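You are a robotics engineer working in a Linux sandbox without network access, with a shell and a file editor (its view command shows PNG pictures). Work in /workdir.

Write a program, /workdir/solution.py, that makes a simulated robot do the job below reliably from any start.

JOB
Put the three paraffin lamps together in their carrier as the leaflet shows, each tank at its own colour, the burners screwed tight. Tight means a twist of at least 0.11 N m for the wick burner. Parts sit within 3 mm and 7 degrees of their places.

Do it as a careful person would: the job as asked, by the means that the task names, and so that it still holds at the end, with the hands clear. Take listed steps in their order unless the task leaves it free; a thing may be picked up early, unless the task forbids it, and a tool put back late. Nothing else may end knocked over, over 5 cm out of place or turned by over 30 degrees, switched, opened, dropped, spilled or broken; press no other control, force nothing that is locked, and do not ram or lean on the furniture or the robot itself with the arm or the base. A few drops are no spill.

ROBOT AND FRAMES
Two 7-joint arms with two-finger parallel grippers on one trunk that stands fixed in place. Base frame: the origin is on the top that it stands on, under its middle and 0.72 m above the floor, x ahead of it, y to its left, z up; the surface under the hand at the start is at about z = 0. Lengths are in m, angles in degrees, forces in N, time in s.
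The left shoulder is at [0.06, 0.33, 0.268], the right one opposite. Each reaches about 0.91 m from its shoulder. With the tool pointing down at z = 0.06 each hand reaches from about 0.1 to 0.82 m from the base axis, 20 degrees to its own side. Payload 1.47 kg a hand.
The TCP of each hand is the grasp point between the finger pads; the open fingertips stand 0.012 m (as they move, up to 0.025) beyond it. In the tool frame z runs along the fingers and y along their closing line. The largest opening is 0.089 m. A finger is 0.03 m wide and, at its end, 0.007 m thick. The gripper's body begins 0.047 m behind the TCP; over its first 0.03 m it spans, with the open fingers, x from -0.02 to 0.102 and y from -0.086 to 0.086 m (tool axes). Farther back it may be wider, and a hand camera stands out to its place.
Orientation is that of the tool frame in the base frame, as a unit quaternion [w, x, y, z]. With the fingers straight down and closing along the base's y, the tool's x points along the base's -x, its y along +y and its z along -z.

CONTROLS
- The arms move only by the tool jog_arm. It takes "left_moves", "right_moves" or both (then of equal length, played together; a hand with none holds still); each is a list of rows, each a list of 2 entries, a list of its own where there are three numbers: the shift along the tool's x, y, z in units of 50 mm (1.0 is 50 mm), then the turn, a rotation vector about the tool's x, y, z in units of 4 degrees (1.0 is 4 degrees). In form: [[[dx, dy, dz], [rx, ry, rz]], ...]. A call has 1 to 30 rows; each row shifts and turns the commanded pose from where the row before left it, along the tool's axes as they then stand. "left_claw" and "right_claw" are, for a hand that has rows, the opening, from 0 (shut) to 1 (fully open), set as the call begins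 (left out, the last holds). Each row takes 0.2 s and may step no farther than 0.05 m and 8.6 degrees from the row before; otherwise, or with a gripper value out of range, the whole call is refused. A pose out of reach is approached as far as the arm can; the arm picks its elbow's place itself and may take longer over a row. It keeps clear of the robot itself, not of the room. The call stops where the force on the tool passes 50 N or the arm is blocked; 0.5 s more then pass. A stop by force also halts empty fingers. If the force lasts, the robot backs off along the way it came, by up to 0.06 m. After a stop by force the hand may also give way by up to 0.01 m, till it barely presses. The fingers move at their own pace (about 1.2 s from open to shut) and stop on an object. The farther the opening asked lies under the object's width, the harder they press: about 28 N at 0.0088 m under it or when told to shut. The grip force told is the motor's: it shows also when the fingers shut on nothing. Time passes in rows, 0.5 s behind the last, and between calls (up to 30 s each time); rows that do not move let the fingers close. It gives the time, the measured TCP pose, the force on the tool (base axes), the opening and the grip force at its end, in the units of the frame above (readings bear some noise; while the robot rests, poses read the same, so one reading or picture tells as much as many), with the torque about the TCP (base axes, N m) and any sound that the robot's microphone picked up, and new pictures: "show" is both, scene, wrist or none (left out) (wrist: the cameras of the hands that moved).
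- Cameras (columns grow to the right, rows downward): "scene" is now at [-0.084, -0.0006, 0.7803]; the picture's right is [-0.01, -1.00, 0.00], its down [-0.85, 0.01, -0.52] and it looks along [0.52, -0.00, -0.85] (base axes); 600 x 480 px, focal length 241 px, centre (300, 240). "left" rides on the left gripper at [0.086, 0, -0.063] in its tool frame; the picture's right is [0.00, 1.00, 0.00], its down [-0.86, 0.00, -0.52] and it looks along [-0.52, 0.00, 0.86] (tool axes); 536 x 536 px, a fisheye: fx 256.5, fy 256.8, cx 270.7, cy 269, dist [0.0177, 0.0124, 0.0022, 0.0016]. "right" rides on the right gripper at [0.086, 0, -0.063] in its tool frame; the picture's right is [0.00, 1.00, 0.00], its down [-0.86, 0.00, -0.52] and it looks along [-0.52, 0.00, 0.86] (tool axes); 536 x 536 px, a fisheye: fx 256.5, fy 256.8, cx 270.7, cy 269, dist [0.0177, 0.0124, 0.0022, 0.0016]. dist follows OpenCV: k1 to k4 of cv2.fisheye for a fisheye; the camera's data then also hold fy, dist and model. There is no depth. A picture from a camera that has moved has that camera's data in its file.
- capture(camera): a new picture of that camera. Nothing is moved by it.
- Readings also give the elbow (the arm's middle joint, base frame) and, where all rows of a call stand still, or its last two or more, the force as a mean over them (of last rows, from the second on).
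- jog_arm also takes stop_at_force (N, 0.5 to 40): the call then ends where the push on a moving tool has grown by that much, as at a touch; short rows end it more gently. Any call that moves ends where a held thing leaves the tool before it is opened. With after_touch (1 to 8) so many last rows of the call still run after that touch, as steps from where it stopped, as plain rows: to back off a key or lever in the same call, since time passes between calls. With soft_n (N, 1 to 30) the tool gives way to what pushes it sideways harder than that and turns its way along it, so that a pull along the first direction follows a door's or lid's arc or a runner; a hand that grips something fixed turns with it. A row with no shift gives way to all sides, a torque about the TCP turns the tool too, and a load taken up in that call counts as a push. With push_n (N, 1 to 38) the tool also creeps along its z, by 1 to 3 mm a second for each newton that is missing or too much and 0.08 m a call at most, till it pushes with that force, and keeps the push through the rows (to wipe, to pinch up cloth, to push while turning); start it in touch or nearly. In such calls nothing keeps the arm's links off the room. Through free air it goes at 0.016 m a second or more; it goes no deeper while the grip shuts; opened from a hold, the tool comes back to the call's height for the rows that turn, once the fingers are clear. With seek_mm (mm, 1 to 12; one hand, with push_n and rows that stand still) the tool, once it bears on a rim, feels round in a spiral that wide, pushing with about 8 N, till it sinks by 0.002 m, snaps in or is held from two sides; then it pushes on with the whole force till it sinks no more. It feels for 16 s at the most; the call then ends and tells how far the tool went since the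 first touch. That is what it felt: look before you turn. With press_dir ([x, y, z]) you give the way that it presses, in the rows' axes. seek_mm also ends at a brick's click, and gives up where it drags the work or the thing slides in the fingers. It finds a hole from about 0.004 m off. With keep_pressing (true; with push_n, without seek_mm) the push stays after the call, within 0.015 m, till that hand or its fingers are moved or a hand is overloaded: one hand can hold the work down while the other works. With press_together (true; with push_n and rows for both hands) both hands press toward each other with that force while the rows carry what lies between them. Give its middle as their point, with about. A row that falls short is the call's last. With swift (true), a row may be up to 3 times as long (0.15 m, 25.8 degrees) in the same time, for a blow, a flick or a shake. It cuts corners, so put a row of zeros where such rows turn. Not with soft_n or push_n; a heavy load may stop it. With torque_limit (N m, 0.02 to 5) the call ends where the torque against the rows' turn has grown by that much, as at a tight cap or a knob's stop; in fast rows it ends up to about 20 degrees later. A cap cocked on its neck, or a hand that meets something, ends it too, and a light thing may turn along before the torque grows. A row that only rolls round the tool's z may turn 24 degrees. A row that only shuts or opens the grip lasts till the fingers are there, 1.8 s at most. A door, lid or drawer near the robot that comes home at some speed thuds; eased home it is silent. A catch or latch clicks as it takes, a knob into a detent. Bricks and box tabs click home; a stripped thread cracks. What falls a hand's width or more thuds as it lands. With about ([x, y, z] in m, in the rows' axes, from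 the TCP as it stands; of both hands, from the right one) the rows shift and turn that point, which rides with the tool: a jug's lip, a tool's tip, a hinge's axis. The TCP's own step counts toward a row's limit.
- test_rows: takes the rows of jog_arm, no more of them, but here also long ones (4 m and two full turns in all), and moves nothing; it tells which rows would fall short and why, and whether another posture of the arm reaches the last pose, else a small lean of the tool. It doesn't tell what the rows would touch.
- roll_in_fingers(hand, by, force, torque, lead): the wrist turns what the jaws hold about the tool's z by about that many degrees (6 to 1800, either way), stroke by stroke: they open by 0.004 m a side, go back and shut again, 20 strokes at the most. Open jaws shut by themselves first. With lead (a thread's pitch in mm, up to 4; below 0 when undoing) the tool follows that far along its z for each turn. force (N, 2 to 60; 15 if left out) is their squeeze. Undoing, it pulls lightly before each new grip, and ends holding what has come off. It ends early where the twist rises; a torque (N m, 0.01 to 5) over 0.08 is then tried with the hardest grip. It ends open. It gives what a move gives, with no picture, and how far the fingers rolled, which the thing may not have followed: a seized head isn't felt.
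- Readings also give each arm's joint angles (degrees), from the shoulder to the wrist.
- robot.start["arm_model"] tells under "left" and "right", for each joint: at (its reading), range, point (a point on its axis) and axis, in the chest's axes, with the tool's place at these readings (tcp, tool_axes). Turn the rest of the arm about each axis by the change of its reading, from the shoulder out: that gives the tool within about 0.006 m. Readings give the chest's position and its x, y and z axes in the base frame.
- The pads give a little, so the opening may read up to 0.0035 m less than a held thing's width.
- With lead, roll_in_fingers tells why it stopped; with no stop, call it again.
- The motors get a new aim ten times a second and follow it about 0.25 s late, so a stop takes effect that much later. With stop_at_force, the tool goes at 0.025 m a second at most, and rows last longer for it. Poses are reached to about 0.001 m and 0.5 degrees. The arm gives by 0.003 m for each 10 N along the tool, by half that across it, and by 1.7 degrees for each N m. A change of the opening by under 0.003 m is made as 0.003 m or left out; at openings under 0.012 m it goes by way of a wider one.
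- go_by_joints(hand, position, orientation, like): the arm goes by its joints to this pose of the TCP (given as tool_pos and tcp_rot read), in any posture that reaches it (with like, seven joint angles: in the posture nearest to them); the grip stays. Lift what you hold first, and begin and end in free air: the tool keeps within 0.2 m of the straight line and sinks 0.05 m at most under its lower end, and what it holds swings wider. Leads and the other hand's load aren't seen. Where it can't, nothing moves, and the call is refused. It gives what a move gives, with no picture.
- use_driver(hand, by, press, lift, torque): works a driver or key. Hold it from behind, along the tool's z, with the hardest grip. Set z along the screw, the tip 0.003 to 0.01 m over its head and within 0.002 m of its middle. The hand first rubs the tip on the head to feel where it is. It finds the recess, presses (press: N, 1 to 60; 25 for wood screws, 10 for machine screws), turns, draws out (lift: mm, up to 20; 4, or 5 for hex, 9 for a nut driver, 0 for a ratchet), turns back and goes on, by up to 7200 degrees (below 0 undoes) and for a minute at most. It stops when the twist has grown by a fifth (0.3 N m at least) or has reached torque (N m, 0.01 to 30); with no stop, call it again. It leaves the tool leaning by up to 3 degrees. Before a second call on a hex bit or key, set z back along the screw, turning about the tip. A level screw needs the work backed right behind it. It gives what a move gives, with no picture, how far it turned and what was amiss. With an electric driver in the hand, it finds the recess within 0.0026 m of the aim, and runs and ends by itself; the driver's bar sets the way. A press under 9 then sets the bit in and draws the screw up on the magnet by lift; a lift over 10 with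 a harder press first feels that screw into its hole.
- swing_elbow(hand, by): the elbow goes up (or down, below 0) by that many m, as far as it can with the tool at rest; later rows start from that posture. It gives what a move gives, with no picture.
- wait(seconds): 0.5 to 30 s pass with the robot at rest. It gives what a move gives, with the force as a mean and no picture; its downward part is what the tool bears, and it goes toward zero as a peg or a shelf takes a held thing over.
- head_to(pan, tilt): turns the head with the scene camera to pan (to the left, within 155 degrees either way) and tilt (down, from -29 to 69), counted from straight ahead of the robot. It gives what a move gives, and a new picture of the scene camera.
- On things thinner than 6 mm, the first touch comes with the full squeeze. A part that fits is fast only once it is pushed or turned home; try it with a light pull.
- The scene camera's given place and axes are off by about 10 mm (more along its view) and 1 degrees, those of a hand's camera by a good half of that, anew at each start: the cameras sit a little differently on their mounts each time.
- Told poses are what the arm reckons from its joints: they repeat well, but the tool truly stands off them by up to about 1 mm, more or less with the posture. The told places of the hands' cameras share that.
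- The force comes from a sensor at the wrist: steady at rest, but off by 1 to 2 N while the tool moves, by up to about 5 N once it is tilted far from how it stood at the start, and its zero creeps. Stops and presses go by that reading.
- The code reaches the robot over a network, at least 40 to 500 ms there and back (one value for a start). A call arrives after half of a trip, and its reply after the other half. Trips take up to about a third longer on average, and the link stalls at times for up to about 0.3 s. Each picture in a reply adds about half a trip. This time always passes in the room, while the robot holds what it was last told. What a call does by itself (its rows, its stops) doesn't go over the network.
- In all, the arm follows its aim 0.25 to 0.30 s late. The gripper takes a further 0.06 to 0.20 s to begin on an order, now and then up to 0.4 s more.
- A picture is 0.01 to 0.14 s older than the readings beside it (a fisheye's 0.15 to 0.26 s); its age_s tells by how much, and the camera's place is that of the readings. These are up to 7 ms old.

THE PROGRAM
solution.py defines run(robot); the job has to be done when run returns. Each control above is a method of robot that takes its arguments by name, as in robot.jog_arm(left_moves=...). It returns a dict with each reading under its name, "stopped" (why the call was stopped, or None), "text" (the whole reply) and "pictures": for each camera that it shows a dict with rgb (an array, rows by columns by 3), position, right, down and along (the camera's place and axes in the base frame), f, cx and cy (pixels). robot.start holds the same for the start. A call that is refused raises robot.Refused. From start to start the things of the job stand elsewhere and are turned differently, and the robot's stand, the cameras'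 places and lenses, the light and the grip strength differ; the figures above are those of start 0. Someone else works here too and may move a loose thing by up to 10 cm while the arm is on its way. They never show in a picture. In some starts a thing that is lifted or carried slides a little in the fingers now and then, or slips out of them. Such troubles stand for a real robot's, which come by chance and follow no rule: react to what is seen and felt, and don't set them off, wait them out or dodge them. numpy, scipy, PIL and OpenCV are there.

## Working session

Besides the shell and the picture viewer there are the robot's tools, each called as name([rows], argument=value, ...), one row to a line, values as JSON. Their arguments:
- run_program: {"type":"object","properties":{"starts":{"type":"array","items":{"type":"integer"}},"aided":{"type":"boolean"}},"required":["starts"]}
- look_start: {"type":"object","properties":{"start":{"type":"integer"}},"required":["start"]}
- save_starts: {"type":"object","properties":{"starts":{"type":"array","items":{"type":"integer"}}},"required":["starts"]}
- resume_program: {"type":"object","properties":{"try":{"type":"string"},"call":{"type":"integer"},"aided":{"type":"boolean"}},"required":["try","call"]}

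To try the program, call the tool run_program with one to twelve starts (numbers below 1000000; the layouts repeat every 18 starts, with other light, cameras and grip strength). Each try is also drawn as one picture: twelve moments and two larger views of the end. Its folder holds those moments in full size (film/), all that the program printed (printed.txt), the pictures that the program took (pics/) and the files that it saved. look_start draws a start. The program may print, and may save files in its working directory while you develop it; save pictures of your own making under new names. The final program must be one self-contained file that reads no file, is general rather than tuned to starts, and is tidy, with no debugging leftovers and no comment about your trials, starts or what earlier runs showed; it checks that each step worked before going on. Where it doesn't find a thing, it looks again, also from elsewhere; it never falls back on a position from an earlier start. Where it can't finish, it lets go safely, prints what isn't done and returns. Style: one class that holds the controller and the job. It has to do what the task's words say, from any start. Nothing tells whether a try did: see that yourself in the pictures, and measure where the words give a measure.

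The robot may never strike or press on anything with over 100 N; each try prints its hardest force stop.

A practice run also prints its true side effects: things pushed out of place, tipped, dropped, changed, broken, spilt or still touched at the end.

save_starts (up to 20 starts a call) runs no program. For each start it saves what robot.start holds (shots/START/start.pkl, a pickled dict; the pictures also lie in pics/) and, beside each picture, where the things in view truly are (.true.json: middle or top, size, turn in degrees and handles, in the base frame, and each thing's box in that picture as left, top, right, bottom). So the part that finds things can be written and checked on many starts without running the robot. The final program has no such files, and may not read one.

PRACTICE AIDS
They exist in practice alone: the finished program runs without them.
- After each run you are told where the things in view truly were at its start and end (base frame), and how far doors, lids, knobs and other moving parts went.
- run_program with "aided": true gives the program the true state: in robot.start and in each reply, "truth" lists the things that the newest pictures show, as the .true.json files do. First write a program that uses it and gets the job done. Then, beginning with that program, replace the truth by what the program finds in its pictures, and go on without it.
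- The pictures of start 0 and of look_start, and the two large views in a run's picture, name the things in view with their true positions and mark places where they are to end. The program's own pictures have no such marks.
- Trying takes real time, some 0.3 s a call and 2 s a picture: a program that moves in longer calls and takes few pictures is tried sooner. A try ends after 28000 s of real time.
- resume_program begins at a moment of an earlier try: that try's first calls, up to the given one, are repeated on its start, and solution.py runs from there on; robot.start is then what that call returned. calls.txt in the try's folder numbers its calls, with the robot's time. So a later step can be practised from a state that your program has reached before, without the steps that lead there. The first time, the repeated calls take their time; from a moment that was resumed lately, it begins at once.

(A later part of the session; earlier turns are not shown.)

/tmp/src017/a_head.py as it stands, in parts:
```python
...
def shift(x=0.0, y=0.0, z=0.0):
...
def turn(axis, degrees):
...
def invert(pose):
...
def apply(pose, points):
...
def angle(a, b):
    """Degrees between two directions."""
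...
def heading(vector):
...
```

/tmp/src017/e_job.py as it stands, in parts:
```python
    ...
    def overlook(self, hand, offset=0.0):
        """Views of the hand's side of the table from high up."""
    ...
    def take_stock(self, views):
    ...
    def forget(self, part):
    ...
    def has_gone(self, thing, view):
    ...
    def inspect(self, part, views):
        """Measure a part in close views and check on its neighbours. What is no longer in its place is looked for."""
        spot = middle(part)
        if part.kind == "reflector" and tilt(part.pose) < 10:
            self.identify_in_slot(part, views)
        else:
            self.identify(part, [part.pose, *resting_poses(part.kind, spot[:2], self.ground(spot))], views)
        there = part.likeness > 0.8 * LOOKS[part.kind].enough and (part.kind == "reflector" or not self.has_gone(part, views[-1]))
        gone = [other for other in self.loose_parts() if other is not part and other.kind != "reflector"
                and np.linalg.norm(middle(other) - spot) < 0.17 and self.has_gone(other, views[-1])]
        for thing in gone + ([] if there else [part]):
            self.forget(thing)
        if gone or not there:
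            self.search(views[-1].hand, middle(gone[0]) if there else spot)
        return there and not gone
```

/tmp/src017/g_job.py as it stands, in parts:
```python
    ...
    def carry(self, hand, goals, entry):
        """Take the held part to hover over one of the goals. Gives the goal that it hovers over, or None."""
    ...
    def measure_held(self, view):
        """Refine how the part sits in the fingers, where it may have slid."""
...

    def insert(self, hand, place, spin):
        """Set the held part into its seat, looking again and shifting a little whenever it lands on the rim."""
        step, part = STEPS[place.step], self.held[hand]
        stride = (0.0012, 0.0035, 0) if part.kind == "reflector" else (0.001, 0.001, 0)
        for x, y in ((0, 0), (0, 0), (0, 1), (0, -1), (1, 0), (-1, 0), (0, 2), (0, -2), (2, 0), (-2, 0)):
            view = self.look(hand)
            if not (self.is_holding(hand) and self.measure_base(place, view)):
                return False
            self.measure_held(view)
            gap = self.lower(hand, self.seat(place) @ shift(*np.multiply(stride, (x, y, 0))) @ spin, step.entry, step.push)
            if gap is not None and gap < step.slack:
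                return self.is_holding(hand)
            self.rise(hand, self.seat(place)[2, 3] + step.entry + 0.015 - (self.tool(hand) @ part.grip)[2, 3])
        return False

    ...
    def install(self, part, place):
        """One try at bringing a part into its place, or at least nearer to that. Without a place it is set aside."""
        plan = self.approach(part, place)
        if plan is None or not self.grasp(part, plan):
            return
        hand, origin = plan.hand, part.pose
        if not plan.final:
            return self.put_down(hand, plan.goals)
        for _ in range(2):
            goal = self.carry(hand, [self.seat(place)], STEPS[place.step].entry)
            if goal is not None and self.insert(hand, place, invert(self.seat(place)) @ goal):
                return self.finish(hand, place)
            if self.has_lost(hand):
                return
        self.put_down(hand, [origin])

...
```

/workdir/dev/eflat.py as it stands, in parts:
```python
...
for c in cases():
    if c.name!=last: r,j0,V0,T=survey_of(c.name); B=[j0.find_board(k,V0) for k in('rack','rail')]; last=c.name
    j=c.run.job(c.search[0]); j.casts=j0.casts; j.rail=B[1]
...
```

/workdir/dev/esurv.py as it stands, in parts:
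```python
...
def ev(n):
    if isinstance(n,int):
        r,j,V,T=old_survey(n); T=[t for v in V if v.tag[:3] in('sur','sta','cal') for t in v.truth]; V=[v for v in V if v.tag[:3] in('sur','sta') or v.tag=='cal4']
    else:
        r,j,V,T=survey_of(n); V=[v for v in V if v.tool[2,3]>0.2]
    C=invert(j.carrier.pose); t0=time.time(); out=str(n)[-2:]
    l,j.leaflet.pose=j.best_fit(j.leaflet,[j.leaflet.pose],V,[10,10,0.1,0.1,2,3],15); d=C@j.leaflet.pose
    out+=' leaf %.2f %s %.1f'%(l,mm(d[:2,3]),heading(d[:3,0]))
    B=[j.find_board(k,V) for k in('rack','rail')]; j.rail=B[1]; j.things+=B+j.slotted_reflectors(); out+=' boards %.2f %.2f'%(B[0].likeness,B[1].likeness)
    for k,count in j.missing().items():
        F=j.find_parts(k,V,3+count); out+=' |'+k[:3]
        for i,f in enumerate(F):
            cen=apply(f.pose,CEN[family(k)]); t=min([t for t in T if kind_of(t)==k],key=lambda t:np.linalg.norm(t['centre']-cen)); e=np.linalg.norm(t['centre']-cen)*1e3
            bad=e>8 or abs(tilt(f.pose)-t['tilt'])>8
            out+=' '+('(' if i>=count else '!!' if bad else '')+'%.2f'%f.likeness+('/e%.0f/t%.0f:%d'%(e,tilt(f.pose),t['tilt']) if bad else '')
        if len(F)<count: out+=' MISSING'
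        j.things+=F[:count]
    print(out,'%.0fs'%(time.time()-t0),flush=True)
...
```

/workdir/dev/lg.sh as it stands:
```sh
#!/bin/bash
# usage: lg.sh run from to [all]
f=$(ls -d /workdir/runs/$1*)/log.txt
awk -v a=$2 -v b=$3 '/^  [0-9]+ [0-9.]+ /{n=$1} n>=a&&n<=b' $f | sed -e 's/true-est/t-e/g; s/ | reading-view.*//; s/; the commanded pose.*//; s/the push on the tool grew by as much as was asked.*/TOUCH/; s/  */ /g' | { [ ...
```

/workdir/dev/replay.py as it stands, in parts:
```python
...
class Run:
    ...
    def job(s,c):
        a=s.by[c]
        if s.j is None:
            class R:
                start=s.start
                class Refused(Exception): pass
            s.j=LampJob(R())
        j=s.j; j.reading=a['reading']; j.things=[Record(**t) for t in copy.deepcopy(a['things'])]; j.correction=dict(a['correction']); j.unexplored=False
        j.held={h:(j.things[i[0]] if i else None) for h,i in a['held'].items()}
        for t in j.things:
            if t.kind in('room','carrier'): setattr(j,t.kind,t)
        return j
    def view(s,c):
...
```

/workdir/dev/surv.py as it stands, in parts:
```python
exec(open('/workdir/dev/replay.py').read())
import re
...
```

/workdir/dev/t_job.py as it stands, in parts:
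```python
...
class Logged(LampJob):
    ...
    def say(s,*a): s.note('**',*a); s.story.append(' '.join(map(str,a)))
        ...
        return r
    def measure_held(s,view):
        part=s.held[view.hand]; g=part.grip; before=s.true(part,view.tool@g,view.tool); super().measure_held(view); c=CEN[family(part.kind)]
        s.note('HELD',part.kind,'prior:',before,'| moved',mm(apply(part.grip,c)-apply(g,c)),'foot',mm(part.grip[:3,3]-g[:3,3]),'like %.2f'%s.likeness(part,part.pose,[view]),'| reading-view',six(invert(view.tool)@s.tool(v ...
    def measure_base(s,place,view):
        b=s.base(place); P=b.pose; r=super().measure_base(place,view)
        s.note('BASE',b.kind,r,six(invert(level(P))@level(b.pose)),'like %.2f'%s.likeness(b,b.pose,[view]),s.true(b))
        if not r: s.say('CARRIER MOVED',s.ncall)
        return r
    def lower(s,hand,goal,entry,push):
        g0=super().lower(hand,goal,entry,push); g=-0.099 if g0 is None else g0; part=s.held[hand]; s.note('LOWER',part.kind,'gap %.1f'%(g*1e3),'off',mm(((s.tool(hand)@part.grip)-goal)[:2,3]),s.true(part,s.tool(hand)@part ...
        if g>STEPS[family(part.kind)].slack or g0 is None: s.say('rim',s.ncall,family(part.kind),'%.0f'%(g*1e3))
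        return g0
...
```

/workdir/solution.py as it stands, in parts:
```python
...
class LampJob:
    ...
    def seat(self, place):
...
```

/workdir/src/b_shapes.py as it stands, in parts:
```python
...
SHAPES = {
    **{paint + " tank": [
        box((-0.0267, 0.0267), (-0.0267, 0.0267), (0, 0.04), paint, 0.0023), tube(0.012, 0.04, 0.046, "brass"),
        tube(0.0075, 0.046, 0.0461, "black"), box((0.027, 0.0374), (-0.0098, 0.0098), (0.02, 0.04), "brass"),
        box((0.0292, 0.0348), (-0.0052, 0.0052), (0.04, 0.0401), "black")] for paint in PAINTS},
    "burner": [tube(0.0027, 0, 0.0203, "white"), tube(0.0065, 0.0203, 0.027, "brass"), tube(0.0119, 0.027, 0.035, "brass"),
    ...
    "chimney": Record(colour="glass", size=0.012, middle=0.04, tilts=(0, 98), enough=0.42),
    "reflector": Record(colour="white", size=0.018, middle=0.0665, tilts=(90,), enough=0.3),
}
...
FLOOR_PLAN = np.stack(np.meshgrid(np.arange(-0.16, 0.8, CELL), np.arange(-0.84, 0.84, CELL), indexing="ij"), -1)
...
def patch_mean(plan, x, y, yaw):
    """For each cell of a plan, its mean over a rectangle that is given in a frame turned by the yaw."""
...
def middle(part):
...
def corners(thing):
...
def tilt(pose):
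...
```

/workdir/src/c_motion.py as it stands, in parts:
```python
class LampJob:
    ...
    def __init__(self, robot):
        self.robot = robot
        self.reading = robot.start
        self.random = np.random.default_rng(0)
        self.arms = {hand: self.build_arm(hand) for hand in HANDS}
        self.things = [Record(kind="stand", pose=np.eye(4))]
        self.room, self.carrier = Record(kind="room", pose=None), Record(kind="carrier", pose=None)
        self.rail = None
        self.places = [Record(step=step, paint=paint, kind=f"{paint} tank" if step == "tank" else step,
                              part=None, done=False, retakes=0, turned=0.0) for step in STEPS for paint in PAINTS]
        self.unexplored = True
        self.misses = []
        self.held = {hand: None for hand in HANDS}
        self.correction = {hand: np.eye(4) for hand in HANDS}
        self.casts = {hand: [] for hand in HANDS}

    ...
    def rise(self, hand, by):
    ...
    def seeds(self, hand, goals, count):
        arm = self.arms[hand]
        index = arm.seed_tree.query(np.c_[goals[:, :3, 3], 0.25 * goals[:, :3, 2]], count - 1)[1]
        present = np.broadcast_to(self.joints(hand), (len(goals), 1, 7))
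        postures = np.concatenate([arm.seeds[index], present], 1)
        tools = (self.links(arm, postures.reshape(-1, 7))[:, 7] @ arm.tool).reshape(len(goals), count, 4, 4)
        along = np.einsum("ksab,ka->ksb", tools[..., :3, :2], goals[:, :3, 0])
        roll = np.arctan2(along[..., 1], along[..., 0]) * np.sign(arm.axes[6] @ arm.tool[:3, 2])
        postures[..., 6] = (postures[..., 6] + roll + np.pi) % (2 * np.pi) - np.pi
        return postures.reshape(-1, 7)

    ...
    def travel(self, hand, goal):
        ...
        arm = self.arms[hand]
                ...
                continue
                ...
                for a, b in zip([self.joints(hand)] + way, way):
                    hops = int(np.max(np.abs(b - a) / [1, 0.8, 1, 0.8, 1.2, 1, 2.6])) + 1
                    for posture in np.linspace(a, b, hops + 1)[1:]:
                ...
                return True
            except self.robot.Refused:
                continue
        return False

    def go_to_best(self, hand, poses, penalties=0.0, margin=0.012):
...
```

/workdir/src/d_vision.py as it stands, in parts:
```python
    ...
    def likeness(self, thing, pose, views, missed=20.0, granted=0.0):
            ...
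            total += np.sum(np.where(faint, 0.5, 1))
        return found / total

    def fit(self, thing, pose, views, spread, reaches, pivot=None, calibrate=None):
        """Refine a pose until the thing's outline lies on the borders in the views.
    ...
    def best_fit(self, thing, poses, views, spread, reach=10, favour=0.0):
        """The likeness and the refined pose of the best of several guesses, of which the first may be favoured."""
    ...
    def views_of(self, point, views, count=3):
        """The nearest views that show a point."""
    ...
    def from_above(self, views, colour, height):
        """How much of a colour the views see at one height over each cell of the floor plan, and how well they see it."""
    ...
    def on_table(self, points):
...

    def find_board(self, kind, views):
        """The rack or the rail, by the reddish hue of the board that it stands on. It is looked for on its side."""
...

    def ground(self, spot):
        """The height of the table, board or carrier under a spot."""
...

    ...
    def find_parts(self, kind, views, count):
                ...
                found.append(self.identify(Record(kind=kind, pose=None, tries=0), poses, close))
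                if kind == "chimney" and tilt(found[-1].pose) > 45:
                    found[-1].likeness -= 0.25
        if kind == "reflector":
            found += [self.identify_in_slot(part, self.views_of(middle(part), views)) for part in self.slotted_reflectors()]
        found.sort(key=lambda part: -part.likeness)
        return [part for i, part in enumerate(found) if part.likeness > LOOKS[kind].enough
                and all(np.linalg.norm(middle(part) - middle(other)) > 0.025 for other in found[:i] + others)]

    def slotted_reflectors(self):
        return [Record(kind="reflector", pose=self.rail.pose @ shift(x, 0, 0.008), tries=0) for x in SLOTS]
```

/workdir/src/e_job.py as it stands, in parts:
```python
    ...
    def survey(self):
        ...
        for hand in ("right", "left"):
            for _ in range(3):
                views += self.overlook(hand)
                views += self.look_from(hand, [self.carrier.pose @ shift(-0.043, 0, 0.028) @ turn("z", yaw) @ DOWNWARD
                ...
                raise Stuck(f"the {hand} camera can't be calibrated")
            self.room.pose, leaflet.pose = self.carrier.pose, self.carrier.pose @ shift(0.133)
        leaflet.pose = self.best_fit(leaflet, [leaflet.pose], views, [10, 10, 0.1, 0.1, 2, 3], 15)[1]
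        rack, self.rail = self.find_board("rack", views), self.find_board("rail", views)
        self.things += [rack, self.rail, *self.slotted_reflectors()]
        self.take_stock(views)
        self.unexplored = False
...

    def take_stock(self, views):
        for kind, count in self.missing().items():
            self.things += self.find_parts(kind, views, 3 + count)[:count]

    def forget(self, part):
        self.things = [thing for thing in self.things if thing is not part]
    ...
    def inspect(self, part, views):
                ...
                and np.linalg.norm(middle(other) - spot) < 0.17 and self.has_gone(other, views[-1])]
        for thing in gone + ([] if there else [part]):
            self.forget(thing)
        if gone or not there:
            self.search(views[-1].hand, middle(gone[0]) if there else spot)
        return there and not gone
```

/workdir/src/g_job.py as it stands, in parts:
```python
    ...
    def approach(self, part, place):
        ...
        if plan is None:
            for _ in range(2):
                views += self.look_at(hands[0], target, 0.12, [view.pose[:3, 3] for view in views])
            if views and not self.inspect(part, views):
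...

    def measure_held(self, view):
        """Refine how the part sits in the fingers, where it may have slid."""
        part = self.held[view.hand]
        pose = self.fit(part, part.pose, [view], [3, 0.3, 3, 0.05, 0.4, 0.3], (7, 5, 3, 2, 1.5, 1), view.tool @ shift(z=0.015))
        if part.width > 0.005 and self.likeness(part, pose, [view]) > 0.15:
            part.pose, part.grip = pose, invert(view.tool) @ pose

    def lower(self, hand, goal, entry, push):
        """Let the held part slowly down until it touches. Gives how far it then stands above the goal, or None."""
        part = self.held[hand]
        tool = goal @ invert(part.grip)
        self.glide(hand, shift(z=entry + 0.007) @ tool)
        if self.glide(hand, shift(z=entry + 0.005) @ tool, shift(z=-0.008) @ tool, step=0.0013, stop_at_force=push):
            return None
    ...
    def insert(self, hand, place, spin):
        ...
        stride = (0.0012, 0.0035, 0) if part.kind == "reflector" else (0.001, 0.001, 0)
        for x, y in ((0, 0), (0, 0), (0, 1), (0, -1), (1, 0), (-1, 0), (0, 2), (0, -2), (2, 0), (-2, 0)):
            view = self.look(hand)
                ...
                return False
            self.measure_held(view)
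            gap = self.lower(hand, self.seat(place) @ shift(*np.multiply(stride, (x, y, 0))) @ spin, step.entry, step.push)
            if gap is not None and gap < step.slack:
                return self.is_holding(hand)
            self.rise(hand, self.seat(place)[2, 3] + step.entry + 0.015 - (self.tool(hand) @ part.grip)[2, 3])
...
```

```bash
cd /workdir; W=170 dev/lg.sh 017_start81 113 122 all; grep -l 'CARRIER MOVED' runs/*/log.txt; cat runs/017_start81/*.txt | grep -i -A6 'side effect' | head
```

```text
 113 236.3 go_b r [0.4611, -0.4349, 0.2411] [-18, 5, 0, 107, 6, 87, 24] w 0.0599 F [-0.6, -0.4, -0.4] 
 114 237.6 go_b r [0.4892, -0.4667, 0.2118] [-23, 13, 4, 102, 3, 85, 10] w 0.0599 F [-0.9, -0.9, -0.3] 
 115 238.6 jog_ r [0.4892, -0.4655, 0.2116] [-23, 13, 4, 102, 3, 85, 10] w 0.0599 F [-0.5, -0.6, -0.5] {'show': 'wrist'} 
MARK close 115 {'name': 'reflector', 'centre': [0.366, -0.197, 0.002], 'size': [0.054, 0.003, 0.093], 'yaw': -78.0, 'tilt': 90, 'foot_top_z': [0.0, 0.003]}
 116 240.5 go_b r [0.4548, -0.2964, 0.1909] [-10, -4, 13, 126, 4, 68, 46] w 0.0599 F [-0.3, -0.1, -0.1] 
 117 242.2 go_b r [0.3606, -0.1883, 0.1517] [15, -21, 10, 151, 5, 50, 82] w 0.0599 F [-0.4, 0.2, -0.3] 
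 118 243.4 go_b r [0.3608, -0.1888, 0.0918] [14, -13, 12, 155, 4, 37, 82] w 0.0599 F [-0.4, -0.1, -0.1] 
 119 244.3 jog_ r [0.3608, -0.1887, 0.092] [14, -13, 12, 155, 4, 37, 82] w 0.0599 F [-0.5, -0.1, -0.1] {'show': 'wrist'} 
 120 246.7 go_b r [0.3443, -0.1537, 0.191] [24, -15, 12, 138, -6, 68, 26] w 0.0599 F [-0.1, -0.1, -0.1] 
 121 249.3 go_b r [0.3552, -0.1781, 0.0901] [23, -10, 14, 154, -27, 42, -62] w 0.0599 F [-0.2, 0.3, 0.3] 
 122 250.3 jog_ r [0.3553, -0.1782, 0.0903] [23, -10, 14, 154, -27, 42, -62] w 0.0599 F [-0.2, 0.4, 0.5] {'show': 'wrist'} 
MARK overlook 122
```

```bash
cd /workdir; python - <<'E'
def edit(p,*pairs):
    s=open(p).read()
    for a,b in pairs:
        if isinstance(a,tuple): a=s[s.index(a[0]):s.index(a[1],s.index(a[0]))]
        assert s.count(a)==1,(p,a,s.count(a))
        s=s.replace(a,b)
    open(p,'w').write(s)
open('dev/ed.py','w').write('''def edit(p,*pairs):
    p='/workdir/'+p; s=open(p).read()
    for a,b in pairs:
        if isinstance(a,tuple): a=s[s.index(a[0]):s.index(a[1],s.index(a[0])+1)]
        assert s.count(a)==1,(p,a,s.count(a))
        s=s.replace(a,b)
    open(p,'w').write(s)
''')
edit('src/d_vision.py',
(('    def find_board','    def ground'),'''    def locate_board(self, board, views):
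        """Find the rack or the rail on its side of the table, by its board's reddish hue. Tells whether the views show it."""
        hue, seen = self.from_above(views, "board", 0.008)
        hue -= np.median(np.r_[hue[seen > 0.5], 0.5])
        leftward = apply(invert(self.room.pose), np.dstack([FLOOR_PLAN, 0 * hue]))[..., 1]
        plan = seen * np.clip(hue - 0.07, -0.07, 0.07) * (np.abs(hue - 0.1) < 0.3) * (np.abs(leftward) > 0.16)
        slab, bests = SHAPES[board.kind][0], []
        limits = slab.pose[:2, 3, None] + np.outer(slab.half[:2], [-1, 1])
        for yaw in heading(self.room.pose[:3, 0]) + np.arange(-30, 31, 3):
            score = patch_mean(plan, *limits, yaw) - 0.8 * patch_mean(plan, *(limits + [-0.03, 0.03]), yaw)
            score *= leftward * (1 if board is self.rack else -1) > 0.15
            bests.append((score.max(), shift(*FLOOR_PLAN.reshape(-1, 2)[score.argmax()]) @ turn("z", yaw)))
        known = board.pose is not None
        guesses = [board.pose] * known + [pose for _, pose in sorted(bests, key=lambda best: -best[0])[:5]]
        close = self.views_of(apply(guesses[0], [0, 0.05, 0.04]), views, 5)
        likeness, pose = self.best_fit(board, guesses, close, [10, 10, 0.1, 0.1, 0.1, 5], 15, 0.06 * known)
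        if not known or likeness > max(0.35, self.likeness(board, board.pose, close) + 0.1):
            board.pose = pose
        return likeness > 0.35

'''),
('''                if kind == "chimney" and tilt(found[-1].pose) > 45:
                    found[-1].likeness -= 0.25
''',''),
('''        found.sort(key=lambda part: -part.likeness)
''','''        for part in found:
            part.likeness -= self.doubt(part)
        found.sort(key=lambda part: -part.likeness)
'''),
('''    def slotted_reflectors(self):''','''    def doubt(self, part):
        """By how much to lower the likeness of a part that is new: where it lies oddly, or wasn't found before from close by."""
        outside = corners(part)[:, 2].min() < -0.01 or not self.on_table(middle(part))
        mistaken = sum(other.kind == part.kind and np.linalg.norm(middle(other) - middle(part)) < 0.02 for other in self.phantoms)
        return 0.25 * (part.kind == "chimney" and tilt(part.pose) > 45) + 0.3 * outside + 0.12 * mistaken

    def slotted_reflectors(self):'''))
edit('src/c_motion.py',
('''        self.room, self.carrier = Record(kind="room", pose=None), Record(kind="carrier", pose=None)
        self.rail = None
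''','''        self.room, self.carrier, self.rack, self.rail = (Record(kind=kind, pose=None)
                                                         for kind in ("room", "carrier", "rack", "rail"))
'''),
('''        self.misses = []
''','''        self.misses, self.phantoms = [], []
'''),
('''        arm = self.arms[hand]
        for samples in (30, 100, 200):
''','''        arm, finer = self.arms[hand], 1
        for samples in (30, 100, 200):
'''),
('hops = int(np.max(np.abs(b - a) / [1, 0.8, 1, 0.8, 1.2, 1, 2.6])) + 1','hops = finer * (int(np.max(np.abs(b - a) / [1, 0.8, 1, 0.8, 1.2, 1, 2.6])) + 1)'),
('''            except self.robot.Refused:
                continue
''','''            except self.robot.Refused:
                finer *= 2
                self.rise(hand, 0.02)
'''))
edit('src/e_job.py',
('''            self.room.pose, leaflet.pose = self.carrier.pose, self.carrier.pose @ shift(0.133)
''','''            if np.linalg.norm((self.carrier.pose - self.room.pose)[:3, 3]) < 0.03:
                self.room.pose, leaflet.pose = self.carrier.pose, self.carrier.pose @ shift(0.133)
'''),
('''        rack, self.rail = self.find_board("rack", views), self.find_board("rail", views)
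        self.things += [rack, self.rail, *self.slotted_reflectors()]
''','''        for board, hand in ((self.rack, "left"), (self.rail, "right")):
            for offset in (0.05, -0.1, None):
                if self.locate_board(board, views) or offset is None:
                    break
                views += self.overlook(hand, offset)
        self.things += [self.rack, self.rail, *self.slotted_reflectors()]
'''),
('''    def take_stock(self, views):
''','''    def take_stock(self, views):
        """Note where the boards stand now, and which of the missing parts the views show."""
        for board in (self.rack, self.rail):
            self.locate_board(board, views)
'''),
('''        for thing in gone + ([] if there else [part]):
            self.forget(thing)
''','''        for thing in gone + ([] if there else [part]):
            self.forget(thing)
            self.phantoms.append(thing)
'''))
edit('src/g_job.py',
(('    def measure_held','    def lower'),'''    def measure_held(self, view):
        """Refine how the part sits in the fingers, where it may have slid or, less often, swung."""
        part, pivot = self.held[view.hand], view.tool @ shift(z=0.015)
        if part.width > 0.005:
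            slid = self.fit(part, part.pose, [view], [3, 0.3, 3, 0.05, 0.4, 0.3], (7, 5, 3, 2, 1.5, 1), pivot)
            swung = [self.fit(part, pivot @ turn("y", pitch) @ invert(pivot) @ part.pose, [view], [3, 0.3, 3, 2, 6, 2],
                              (7, 5, 3, 2, 1.5, 1), pivot) for pitch in (-20, -10, 0, 10, 20)]
            fits = [(self.likeness(part, pose, [view]) - 0.12 * (pose is not slid), pose) for pose in (slid, *swung)]
            likeness, pose = max(fits, key=lambda fit: fit[0])
            if likeness > 0.15:
                part.pose, part.grip = pose, invert(view.tool) @ pose

'''),
('''            self.measure_held(view)
            gap =''','''            self.measure_held(view)
            if tilt(part.pose) > 8:
                return False
            gap ='''),
('''        for _ in range(2):
            goal = self.carry(''','''        for _ in range(3):
            goal = self.carry('''),
('(1, 0), (-1, 0), (0, 2), (0, -2), (2, 0), (-2, 0)):','(1, 0), (-1, 0), (0, 2), (0, -2)):'))
edit('dev/replay.py',("if t.kind in('room','carrier'): setattr","if t.kind in('room','carrier','rack','rail'): setattr"))
E
cat >> dev/surv.py <<'E'
def boards(j,V):
    j.rack.pose=j.rail.pose=None
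    for b in(j.rack,j.rail):
        j.locate_board(b,V); b.likeness=j.likeness(b,b.pose,j.views_of(apply(b.pose,[0,0.05,0.04]),V,5))
    return [j.rack,j.rail]
E
sed -i "s/B=\[j.find_board(k,V) for k in('rack','rail')\]/B=boards(j,V)/" dev/esurv.py; sed -i "s/B=\[j0.find_board(k,V0) for k in('rack','rail')\]/B=boards(j0,V0)/" dev/eflat.py; grep -n "find_board\|\.rail\b" dev/sim.py dev/mock.py dev/mkworld.py dev/tplan.py dev/t_job.py; cat dev/sim.py | head -70
```

```text
dev/mkworld.py:6:    for k in('rack','rail'): j.things.append(j.find_board(k,vs))
dev/tplan.py:28:        s.things=[Record(**d) for d in pickle.load(open(f'/workdir/dev/world{s.n}.pkl','rb'))]; s.room,s.carrier=s.things[1:3]; s.rail=s.things[5]
import sys; sys.path.insert(0,'/workdir/dev')
from draw import *
exec(src(),globals())
from mock import Mock
import time
RGB={'red':(170,25,30),'green':(30,130,70),'blue':(50,80,170),'brass':(205,165,40),'copper':(175,80,40),'black':(15,12,10),'white':(215,215,215),'board':(165,120,95),'rim':(200,200,200),None:(120,85,65)}
class Sim(Mock):
    def __init__(s,n,events=()):
        super().__init__(n%18); s.events=dict(events); s.rng=np.random.default_rng(n); s.hold={h:None for h in HANDS}; s.grasps=0; s.pics=0
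        s.world=[Record(**d) for d in pickle.load(open(f'/workdir/dev/world{n}.pkl','rb'))]; s.car=s.world[2]
        for t in s.world:
            if t.kind in LOOKS and tilt(t.pose)<8 and 'tank' not in t.kind: t.pose=level(t.pose)
            if t.kind=='burner' and tilt(t.pose)<8: t.pose[2,3]=0.011
        s.err={h:nudge(s.rng.normal(size=6)*[.003,.003,.003,.005,.005,.005]) for h in HANDS}; s.rays={}; s.cams=s.start['pictures']
        s.job=LampJob(s); s.start=dict(s.start,pictures={h:s.picture(h) for h in HANDS})
    def pose(s,h):
        w,x,y,z=s.r[h+'_tcp_rot']; return nudge(np.r_[s.r[h+'_tool_pos'],Rotation.from_quat([x,y,z,w]).as_rotvec()])
    def picture(s,h):
        p=dict(s.cams[h]); T=s.pose(h); told=T@CAMERA_MOUNT; C=told@s.err[h]; s.pics+=1
        if h not in s.rays:
            g=np.stack(np.meshgrid(np.arange(536.),np.arange(536.)),-1).reshape(-1,2); d=(g-[p['cx'],p['cy']])/[p['f'],p['fy']]; r=np.linalg.norm(d,axis=1); a=np.linspace(0,1.7,500)
            th=np.interp(r,a*np.polyval(np.r_[p['dist'][::-1],1],a**2),a); s.rays[h]=np.c_[unit(d)*np.sin(th)[:,None],np.cos(th)].astype(np.float32)
        R=s.rays[h]@C[:3,:3].T; eye=C[:3,3]; z=np.where(R[:,2]<0,-eye[2]/np.minimum(R[:,2],-1e-6),9); im=np.where(z[:,None]<2,[[205,170,125]],[[70,75,60]]).astype(np.float32)
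        v=Record(pose=C,lens=np.r_[p['dist'][::-1],1],focal=np.array([p['f'],p['fy']]),centre=np.array([p['cx'],p['cy']]))
        for t in sorted(s.world,key=lambda t:t.kind=='chimney'):
            if t.kind in('room','stand'): continue
            c=mesh(t.kind).corners; m=apply(t.pose,(c.min(0)+c.max(0))/2)-eye; rad=np.linalg.norm(np.ptp(c,axis=0))/2
            I=np.flatnonzero((m@m-np.maximum(R@m,0)**2<rad**2))
            for i in np.array_split(I,len(I)//8000+1):
                if not len(i): continue
                D=depths(t.kind,apply(invert(t.pose),eye),R[i]@t.pose[:3,:3]); d=D.min(1); k=D.argmin(1); ok=d<z[i]
                if t.kind=='chimney': im[i[ok]]*=[0.72,0.8,0.8]; continue
                im[i[ok]]=np.array([RGB[q.colour] for q in SHAPES[t.kind]])[k[ok]]; z[i[ok]]=d[ok]
        im=im.reshape(536,536,3).astype(np.uint8); a=np.linspace(0,6.29,40)
        for t in s.world:
            if t.kind in('chimney','reflector'):
                P=np.c_[.0136*np.cos(a),.0136*np.sin(a),0*a+.096] if t.kind=='chimney' else np.c_[0*a,.0262*np.cos(a),.0665+.0262*np.sin(a)]
                cv2.polylines(im,[(project(v,apply(t.pose,P))*16).round().astype(np.int32)],True,(235,240,240),2,cv2.LINE_AA,4)
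        for b in gripper_balls(s.r[h+'_gripper_width'])[:]:
            q=apply(T,b[:3]); d=np.linalg.norm(q-eye)
            if d>1.6*b[3]: cv2.circle(im,tuple(project(v,q).round().astype(int).tolist()),int(b[3]/d*256),(20,20,22),-1)
        im=(cv2.GaussianBlur(im,(0,0),0.7)+s.rng.normal(size=im.shape)*2).clip(0,255).astype(np.uint8); s.last=im
        p.update(rgb=im,position=told[:3,3].tolist(),right=told[:3,0].tolist(),down=told[:3,1].tolist(),along=told[:3,2].tolist()); return p
    def seats(s,kind):
        st=STEPS[family(kind)]
        if 'tank' in kind: return [s.car.pose@shift(y=y)@st.seat for y in POCKETS.values()]
        return [t.pose@st.seat for t in s.world if family(t.kind)=='tank' and getattr(t,'seated',0)]
    def sync(s):
        s.r['stopped']=None; s.r['pictures']={}
        for h in HANDS:
            if s.hold[h]: s.hold[h].pose=s.pose(h)@s.hold[h].grip
    def go_by_joints(s,hand,**k):
        before=s.pose(hand); super().go_by_joints(hand,**k); s.sync(); t=s.hold[hand]; e=s.events.get(s.grasps)
        if t and e in('drop','lie','slide'):
            s.events.pop(s.grasps); print('   EVENT',e,t.kind)
            if e=='slide': t.grip=shift(z=0.004)@t.grip; s.sync()
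            else:
                s.drop(t,blend(before,s.pose(hand),0.4)[:2,3],e=='lie'); s.hold[hand]=None; s.r[hand+'_gripper_width']=0.0; s.r['stopped']='the thing left the fingers'
        if not t and e=='move':
            t=min([t for t in s.world if t.kind in LOOKS and not getattr(t,'seated',0) and t.kind!='reflector'],key=lambda t:np.linalg.norm(middle(t)-s.pose(hand)[:3,3]))
            if np.linalg.norm(middle(t)-s.pose(hand)[:3,3])<0.13: s.events.pop(s.grasps); print('   EVENT move',t.kind); s.drop(t,middle(t)[:2],False)
        if not t and e=='carrier':
            s.events.pop(s.grasps); print('   EVENT carrier'); d=shift(-0.03,0.04)@s.car.pose@turn('z',8)@invert(s.car.pose)
            for u in s.world:
                if u is s.car or getattr(u,'seated',0): u.pose=d@u.pose
        return s.r
    def drop(s,t,xy,lie):
        so=[q for u in s.world if u is not t and u.kind!='room' for q in placed(u.pose,SHAPES[u.kind])]
        for i in range(300):
            a=s.rng.uniform(0,7); p=xy+s.rng.uniform(0.04,0.1+i/2000)*np.array([np.cos(a),np.sin(a)])
```

```bash
cd /workdir; for d in runs/016* runs/013*; do awk '/^PLAN/{p=1} /^\*\* SEARCH/{p=0} /^\*\* ->/{p=1} /^SLOT/{printf "%s%s ", (p?"":"s"), $2}' $d/log.txt | cut -c1-200; echo; done
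```

```text
0.00 s0.00 s0.16 s0.11 s0.00 s0.10 s0.21 s0.00 s0.00 s0.24 s0.00 s0.00 s0.24 s0.00 s0.00 s0.42 s0.00 s0.00 s0.43 s0.00 s0.00 s0.02 0.07 s0.00 s0.00 s0.20 s0.00 s0.06 s0.18 s0.00 s0.06 s0.31 s0.00 s0.0



0.30 s0.31 s0.35 s0.27 0.37 0.28 s0.07 s0.00 s0.32 s0.04 s0.01 s0.33 0.39 s0.00 s0.00 s0.41 0.36 s0.02 s0.00 s0.00 s0.05 s0.02 s0.01 s0.00 s0.00 s0.00 s0.03 s0.01 s0.01 s0.04 s0.02 s0.02 s0.04 s0.02 s

0.42 s0.33 s0.29 s0.32 0.39 0.44 0.36 



0.39 s0.02 s0.38 s0.00 s0.02 s0.38 s0.00 s0.01 s0.45 s0.00 s0.01 s0.39 s0.34 s0.10 s0.42 s0.44 s0.12 s0.44 s0.49 s0.00 s0.40 s0.00 0.44 0.36 s0.01 s0.02 s0.39 s0.01 s0.03 s0.47 s0.01 s0.01 s0.47 s0.01


0.35 s0.00 s0.32 s0.00 s0.00 s0.39 s0.30 0.41 s0.01 s0.35 s0.45 0.38 0.37 s0.01 s0.43 s0.00 0.44 s0.01 s0.37 s0.01 0.38 s0.00 s0.10 s0.01 s0.00 s0.01 s0.01 s0.00 s0.03 s0.01 s0.00 s0.02 s0.00 s0.02 s0

0.44 s0.41 s0.47 s0.33 0.44 0.38 0.43 s0.00 s0.02 s0.38 0.46 
```

```bash
cd /workdir; export OMP_NUM_THREADS=1 OPENBLAS_NUM_THREADS=1; python - <<'E'
exec(open('dev/ed.py').read())
edit('src/b_shapes.py',('tilts=(90,), enough=0.3)','tilts=(90,), enough=0.2)'))
edit('src/d_vision.py',('''        return 0.25 * (part.kind == "chimney" and tilt(part.pose) > 45) + 0.3 * outside + 0.12 * mistaken''',
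'''        return 0.25 * (part.kind in ("chimney", "reflector") and tilt(part.pose) > 45) + 0.3 * outside + 0.12 * mistaken'''))
edit('src/e_job.py',('''        spot = middle(part)
        if part.kind == "reflector" and tilt(part.pose) < 10:
''','''        spot, slotted = middle(part), part.kind == "reflector" and tilt(part.pose) < 10
        if slotted:
'''),('(part.kind == "reflector" or not self.has_gone(part, views[-1]))','(slotted or not self.has_gone(part, views[-1]))'))
edit('dev/t_job.py',("'like %.2f'%s.likeness(part,part.pose,[view]),'| reading-view'","'like %.2f'%s.likeness(part,part.pose,[view]),'swung %.1f'%angle(g[:3,2],part.grip[:3,2]),'| reading-view'"),
("    def measure_base(s,place,view):","        if angle(g[:3,2],part.grip[:3,2])>1.5: s.say('swung',s.ncall,part.kind,'%.0f'%angle(g[:3,2],part.grip[:3,2]))\n    def measure_base(s,place,view):"))
E
sed -n 70,140p dev/sim.py; cat dev/simlog.py
```

```text
            a=s.rng.uniform(0,7); p=xy+s.rng.uniform(0.04,0.1+i/2000)*np.array([np.cos(a),np.sin(a)])
            if distance(np.r_[p,0][None],so)[0]>0.045 and abs(p[1]-s.car.pose[1,3])<0.55: break
        P=[q for q in resting_poses(t.kind,p,0) if (tilt(q)>5)==(lie or t.kind in('burner','reflector'))]; t.pose=P[s.rng.integers(len(P))]; print('     now at',t.pose[:3,3],round(tilt(t.pose)))
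    def jog_arm(s,show=None,stop_at_force=None,**k):
        h='left' if 'left_moves' in k else 'right'; w0=s.r[h+'_gripper_width']; super().jog_arm(**k); s.sync(); t=s.hold[h]
        if h+'_claw' in k and k[h+'_claw']==0 and not t:
            for u in s.world:
                if u.kind in LOOKS:
                    g=invert(s.pose(h))@u.pose; ways=HOLDS[family(u.kind)]
                    f=family(u.kind); way=ways[{'tank':int(abs(g[1,0])>0.7),'burner':int(abs(g[1,2])>0.7),'reflector':int(abs(g[1,0])<0.7)}.get(f,0)]
                    q=apply(g,np.array(way.middle,float)); big=0.022*(f=='reflector' or way.width==0.0114)
                    if abs(q[0])<0.014+big*0.3 and abs(q[1])<0.012 and -0.01<q[2]<0.027+big and w0>way.width and not s.hold[h]:
                        u.grip=shift(y=-q[1])@g; s.hold[h]=u; s.r[h+'_gripper_width']=way.width; s.grasps+=1; s.sync()
        elif h+'_claw' in k and t and k[h+'_claw']==0: s.r[h+'_gripper_width']=w0
        elif h+'_claw' in k and t and k[h+'_claw']*.089>w0:
            s.hold[h]=None; t.seated=0
            for S in s.seats(t.kind):
                if np.linalg.norm((S-t.pose)[:3,3])<0.0025: t.seated=1
        elif stop_at_force and t:
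            st=STEPS[family(t.kind)]; lift=-apply(t.pose,mesh(t.kind).corners)[:,2].min()
            for S in s.seats(t.kind):
                d=np.linalg.norm((S-t.pose)[:2,3])
                if d<0.02: lift=S[2,3]-t.pose[2,3]+(0.005*(t.kind=='burner') if d<(0.0015 if t.kind in('chimney','reflector') else 0.003) else st.entry)
            if lift>0: s.r[h+'_tool_pos']=(np.array(s.r[h+'_tool_pos'])+lift*UP).tolist(); s.sync(); s.r['stopped']='the force changed by as much as was asked'
        if show: s.r['pictures']={h:s.picture(h)}
        return s.r
    def roll_in_fingers(s,hand,**k):
        s.r=dict(s.r); s.r[hand+'_tool_pos']=(np.array(s.r[hand+'_tool_pos'])-0.005*UP).tolist(); s.sync(); s.hold[hand].seated=1; s.hold[hand]=None; s.r[hand+'_gripper_width']+=0.008
        s.r['text']='the twist rose to the torque asked for'; s.r['fingers rolled']=1080; return s.r
class J(LampJob):
    def install(s,part,place):
        t=time.time(); n=s.robot.pics; super().install(part,place); print(' ',place and place.paint,part.kind,'OK' if place and place.part else '--',s.robot.pics-n,end=';',flush=True)
    def plan(s,part,place,hands):
        r=super().plan(part,place,hands)
        if r is None:
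            print(' NOPLAN',part.kind,middle(part).round(3),round(tilt(part.pose)),round(heading(part.pose[:3,2])),hands,end='')
            pickle.dump(([vars(t) for t in s.things],s.reading,[i for i,t in enumerate(s.things) if t is part][0],s.seat(place)),open(f'/tmp/noplan{sys.argv[1]}.pkl','wb'))
        return r
    def travel(s,h,g):
        r=super().travel(h,g)
        if not r: print(' NOROUTE',h,np.degrees(s.joints(h)).round(),np.degrees(g).round(),end='')
        return r
    def search(s,*a): print(' SEARCH',s.missing(),end=''); super().search(*a); print(' ->',s.missing())
    def survey(s):
        super().survey(); print(' survey',s.missing(),[round(np.abs(s.correction[h]-s.robot.err[h]).max()*1e3,1) for h in HANDS])
if __name__=='__main__':
    m=Sim(int(sys.argv[1]),eval(sys.argv[2]) if len(sys.argv)>2 else ()); save('a.png',m.last); j=J(m); m.job=j; t0=time.time(); j.run()
    print('seated',sum(getattr(t,'seated',0) for t in m.world),'calls',m.n,'pics',m.pics,'cpu',round(time.time()-t0))
import os; os.chdir('/tmp')
exec(open('/workdir/dev/sim.py').read().split('class J(')[0]); exec(open('/workdir/dev/t_job.py').read().split('\n',1)[1])
m=Sim(int(sys.argv[1]),eval(sys.argv[2]) if len(sys.argv)>2 else ()); m.r['text']=''; j=Logged(m); m.job=j; j.run(); print(j.story)
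```

```bash
cd /workdir; export OMP_NUM_THREADS=1 OPENBLAS_NUM_THREADS=1; (timeout 560 python dev/simlog.py 19 "{4:'slide',7:'drop'}" > /tmp/s1.txt 2>&1 & timeout 560 python dev/sim.py 24 "{2:'carrier',10:'drop'}" > /tmp/s2.txt 2>&1; wait); tail -5 /tmp/s1.txt /tmp/s2.txt | cut -c1-900
```

```text
tail: option used in invalid context -- 5
```

```bash
cd /workdir; for f in /tmp/s1.txt /tmp/s2.txt; do tail -n 12 $f | cut -c1-900; done
```

```text
   EVENT slide burner
The three lamps are put together.
['RETAKE 117 blue burner', 'RETAKE 142 green burner']
  File "<string>", line 1432, in put_down
  File "<string>", line 1332, in has_lost
  File "/workdir/dev/sim.py", line 112, in search
    def search(s,*a): print(' SEARCH',s.missing(),end=''); super().search(*a); print(' ->',s.missing())
                                                           ~~~~~~~~~~~~~~^^^^
  File "<string>", line 1098, in search
  File "<string>", line 1085, in take_stock
  File "<string>", line 897, in locate_board
  File "<string>", line 833, in best_fit
  File "<string>", line 833, in <lambda>
  File "<string>", line 792, in likeness
ZeroDivisionError: float division by zero
```

```bash
cd /workdir; export OMP_NUM_THREADS=1 OPENBLAS_NUM_THREADS=1; sed -i 's|        return found / total$|        return found / max(total, 1.0)|' src/d_vision.py; (timeout 570 python dev/sim.py 31 "{3:'drop',8:'move',13:'drop'}" > /tmp/s1.txt 2>&1 & timeout 570 python dev/sim.py 24 "{2:'carrier',11:'drop'}" > /tmp/s2.txt 2>&1; wait); for f in /tmp/s1.txt /tmp/s2.txt; do tail -n 14 $f | cut -c1-900; done
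```

```text
 survey {} [np.float64(1.3), np.float64(1.0)]
  blue blue tank OK 4;  green green tank OK 4;   EVENT drop red tank
     now at [0.3925 0.6092 0.    ] 0
 NOROUTE left [ -5. -33.   2. 164.   1.  49. -95.] [ 30. -37.   1. 174.   1.  43. -60.] SEARCH {'red tank': 1} -> {}
  red red tank -- 4;  red red tank OK 4;  blue burner OK 3;  green burner OK 3;   EVENT move burner
     now at [0.3538 0.3168 0.0525] 148
 SEARCH {'burner': 1} -> {}
  red burner -- 4;  red burner -- 3;  red burner OK 3;  red dome OK 4;   EVENT drop dome
     now at [0.1577 0.0628 0.    ] 0
 NOROUTE right [ 63.   8.   4. 121.  -1.  51. -13.] [ 63.   8.   4. 121.  -1.  51. -13.] SEARCH {'dome': 1} -> {}
  green dome -- 4;  green dome OK 4;  blue dome -- 3;  blue dome OK 4;  red reflector OK 3;  green reflector OK 3;  blue reflector OK 3;  red chimney OK 4;  green chimney OK 4;  blue chimney -- 3;  blue chimney -- 27;  blue chimney -- 27;  blue chimney -- 27;  blue chimney OK 10;The three lamps are put together.
seated 15 calls 826 pics 191 cpu 254
 survey {} [np.float64(1.4), np.float64(0.7)]
  blue blue tank OK 4;  green green tank OK 4;   EVENT carrier
  red red tank OK 5;  blue burner OK 3;  green burner OK 3;  red burner OK 3;  red dome OK 4;  green dome OK 4;  blue dome -- 3;   EVENT drop dome
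     now at [ 0.5365 -0.5111  0.    ] 0
 NOROUTE right [ -19.  -11.    3.  132.    1.   58. -115.] [  33.  -39.   14.  163.   11.   55. -110.] SEARCH {'dome': 1} -> {}
  blue dome -- 4;  blue dome OK 4;  red reflector OK 3;  green reflector OK 3;  blue reflector OK 3;  red chimney OK 4;  green chimney OK 4;  blue chimney OK 4;The three lamps are put together.
seated 15 calls 382 pics 89 cpu 133
```

```bash
cd /workdir; python - <<'E'
exec(open('dev/ed.py').read())
edit('src/g_job.py',
('def insert(self, hand, place, spin):','def insert(self, hand, place, spin, stride):'),
('looking again and shifting a little whenever','looking again and shifting by a stride whenever'),
('''        stride = (0.0012, 0.0035, 0) if part.kind == "reflector" else (0.001, 0.001, 0)
        for x, y in ((0, 0), (0, 0), (0, 1), (0, -1), (1, 0), (-1, 0), (0, 2), (0, -2)):
''','''        aside = stride * (3 if part.kind == "reflector" else 1)
        for x, y in ((0, 0), (0, 0), (0, aside), (0, -aside), (stride, 0), (-stride, 0)):
'''),
('self.seat(place) @ shift(*np.multiply(stride, (x, y, 0))) @ spin','self.seat(place) @ shift(x, y) @ spin'),
('''        for _ in range(3):
            goal = self.carry(''','''        for stride in (0.0012, 0.0022, 0.003):
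            goal = self.carry('''),
('invert(self.seat(place)) @ goal):','invert(self.seat(place)) @ goal, stride):'))
E
cat src/[a-z]_*.py dev/t_job.py > solution.py; python -m pyflakes solution.py 2>/dev/null | head; python -c "import ast;ast.parse(open('/workdir/solution.py').read())"; rm -rf /tmp/src018; cp -r src /tmp/src018; df -h /workdir | tail -1
```

```text
/dev/vda        252G  2.6G   79G   4% /
```

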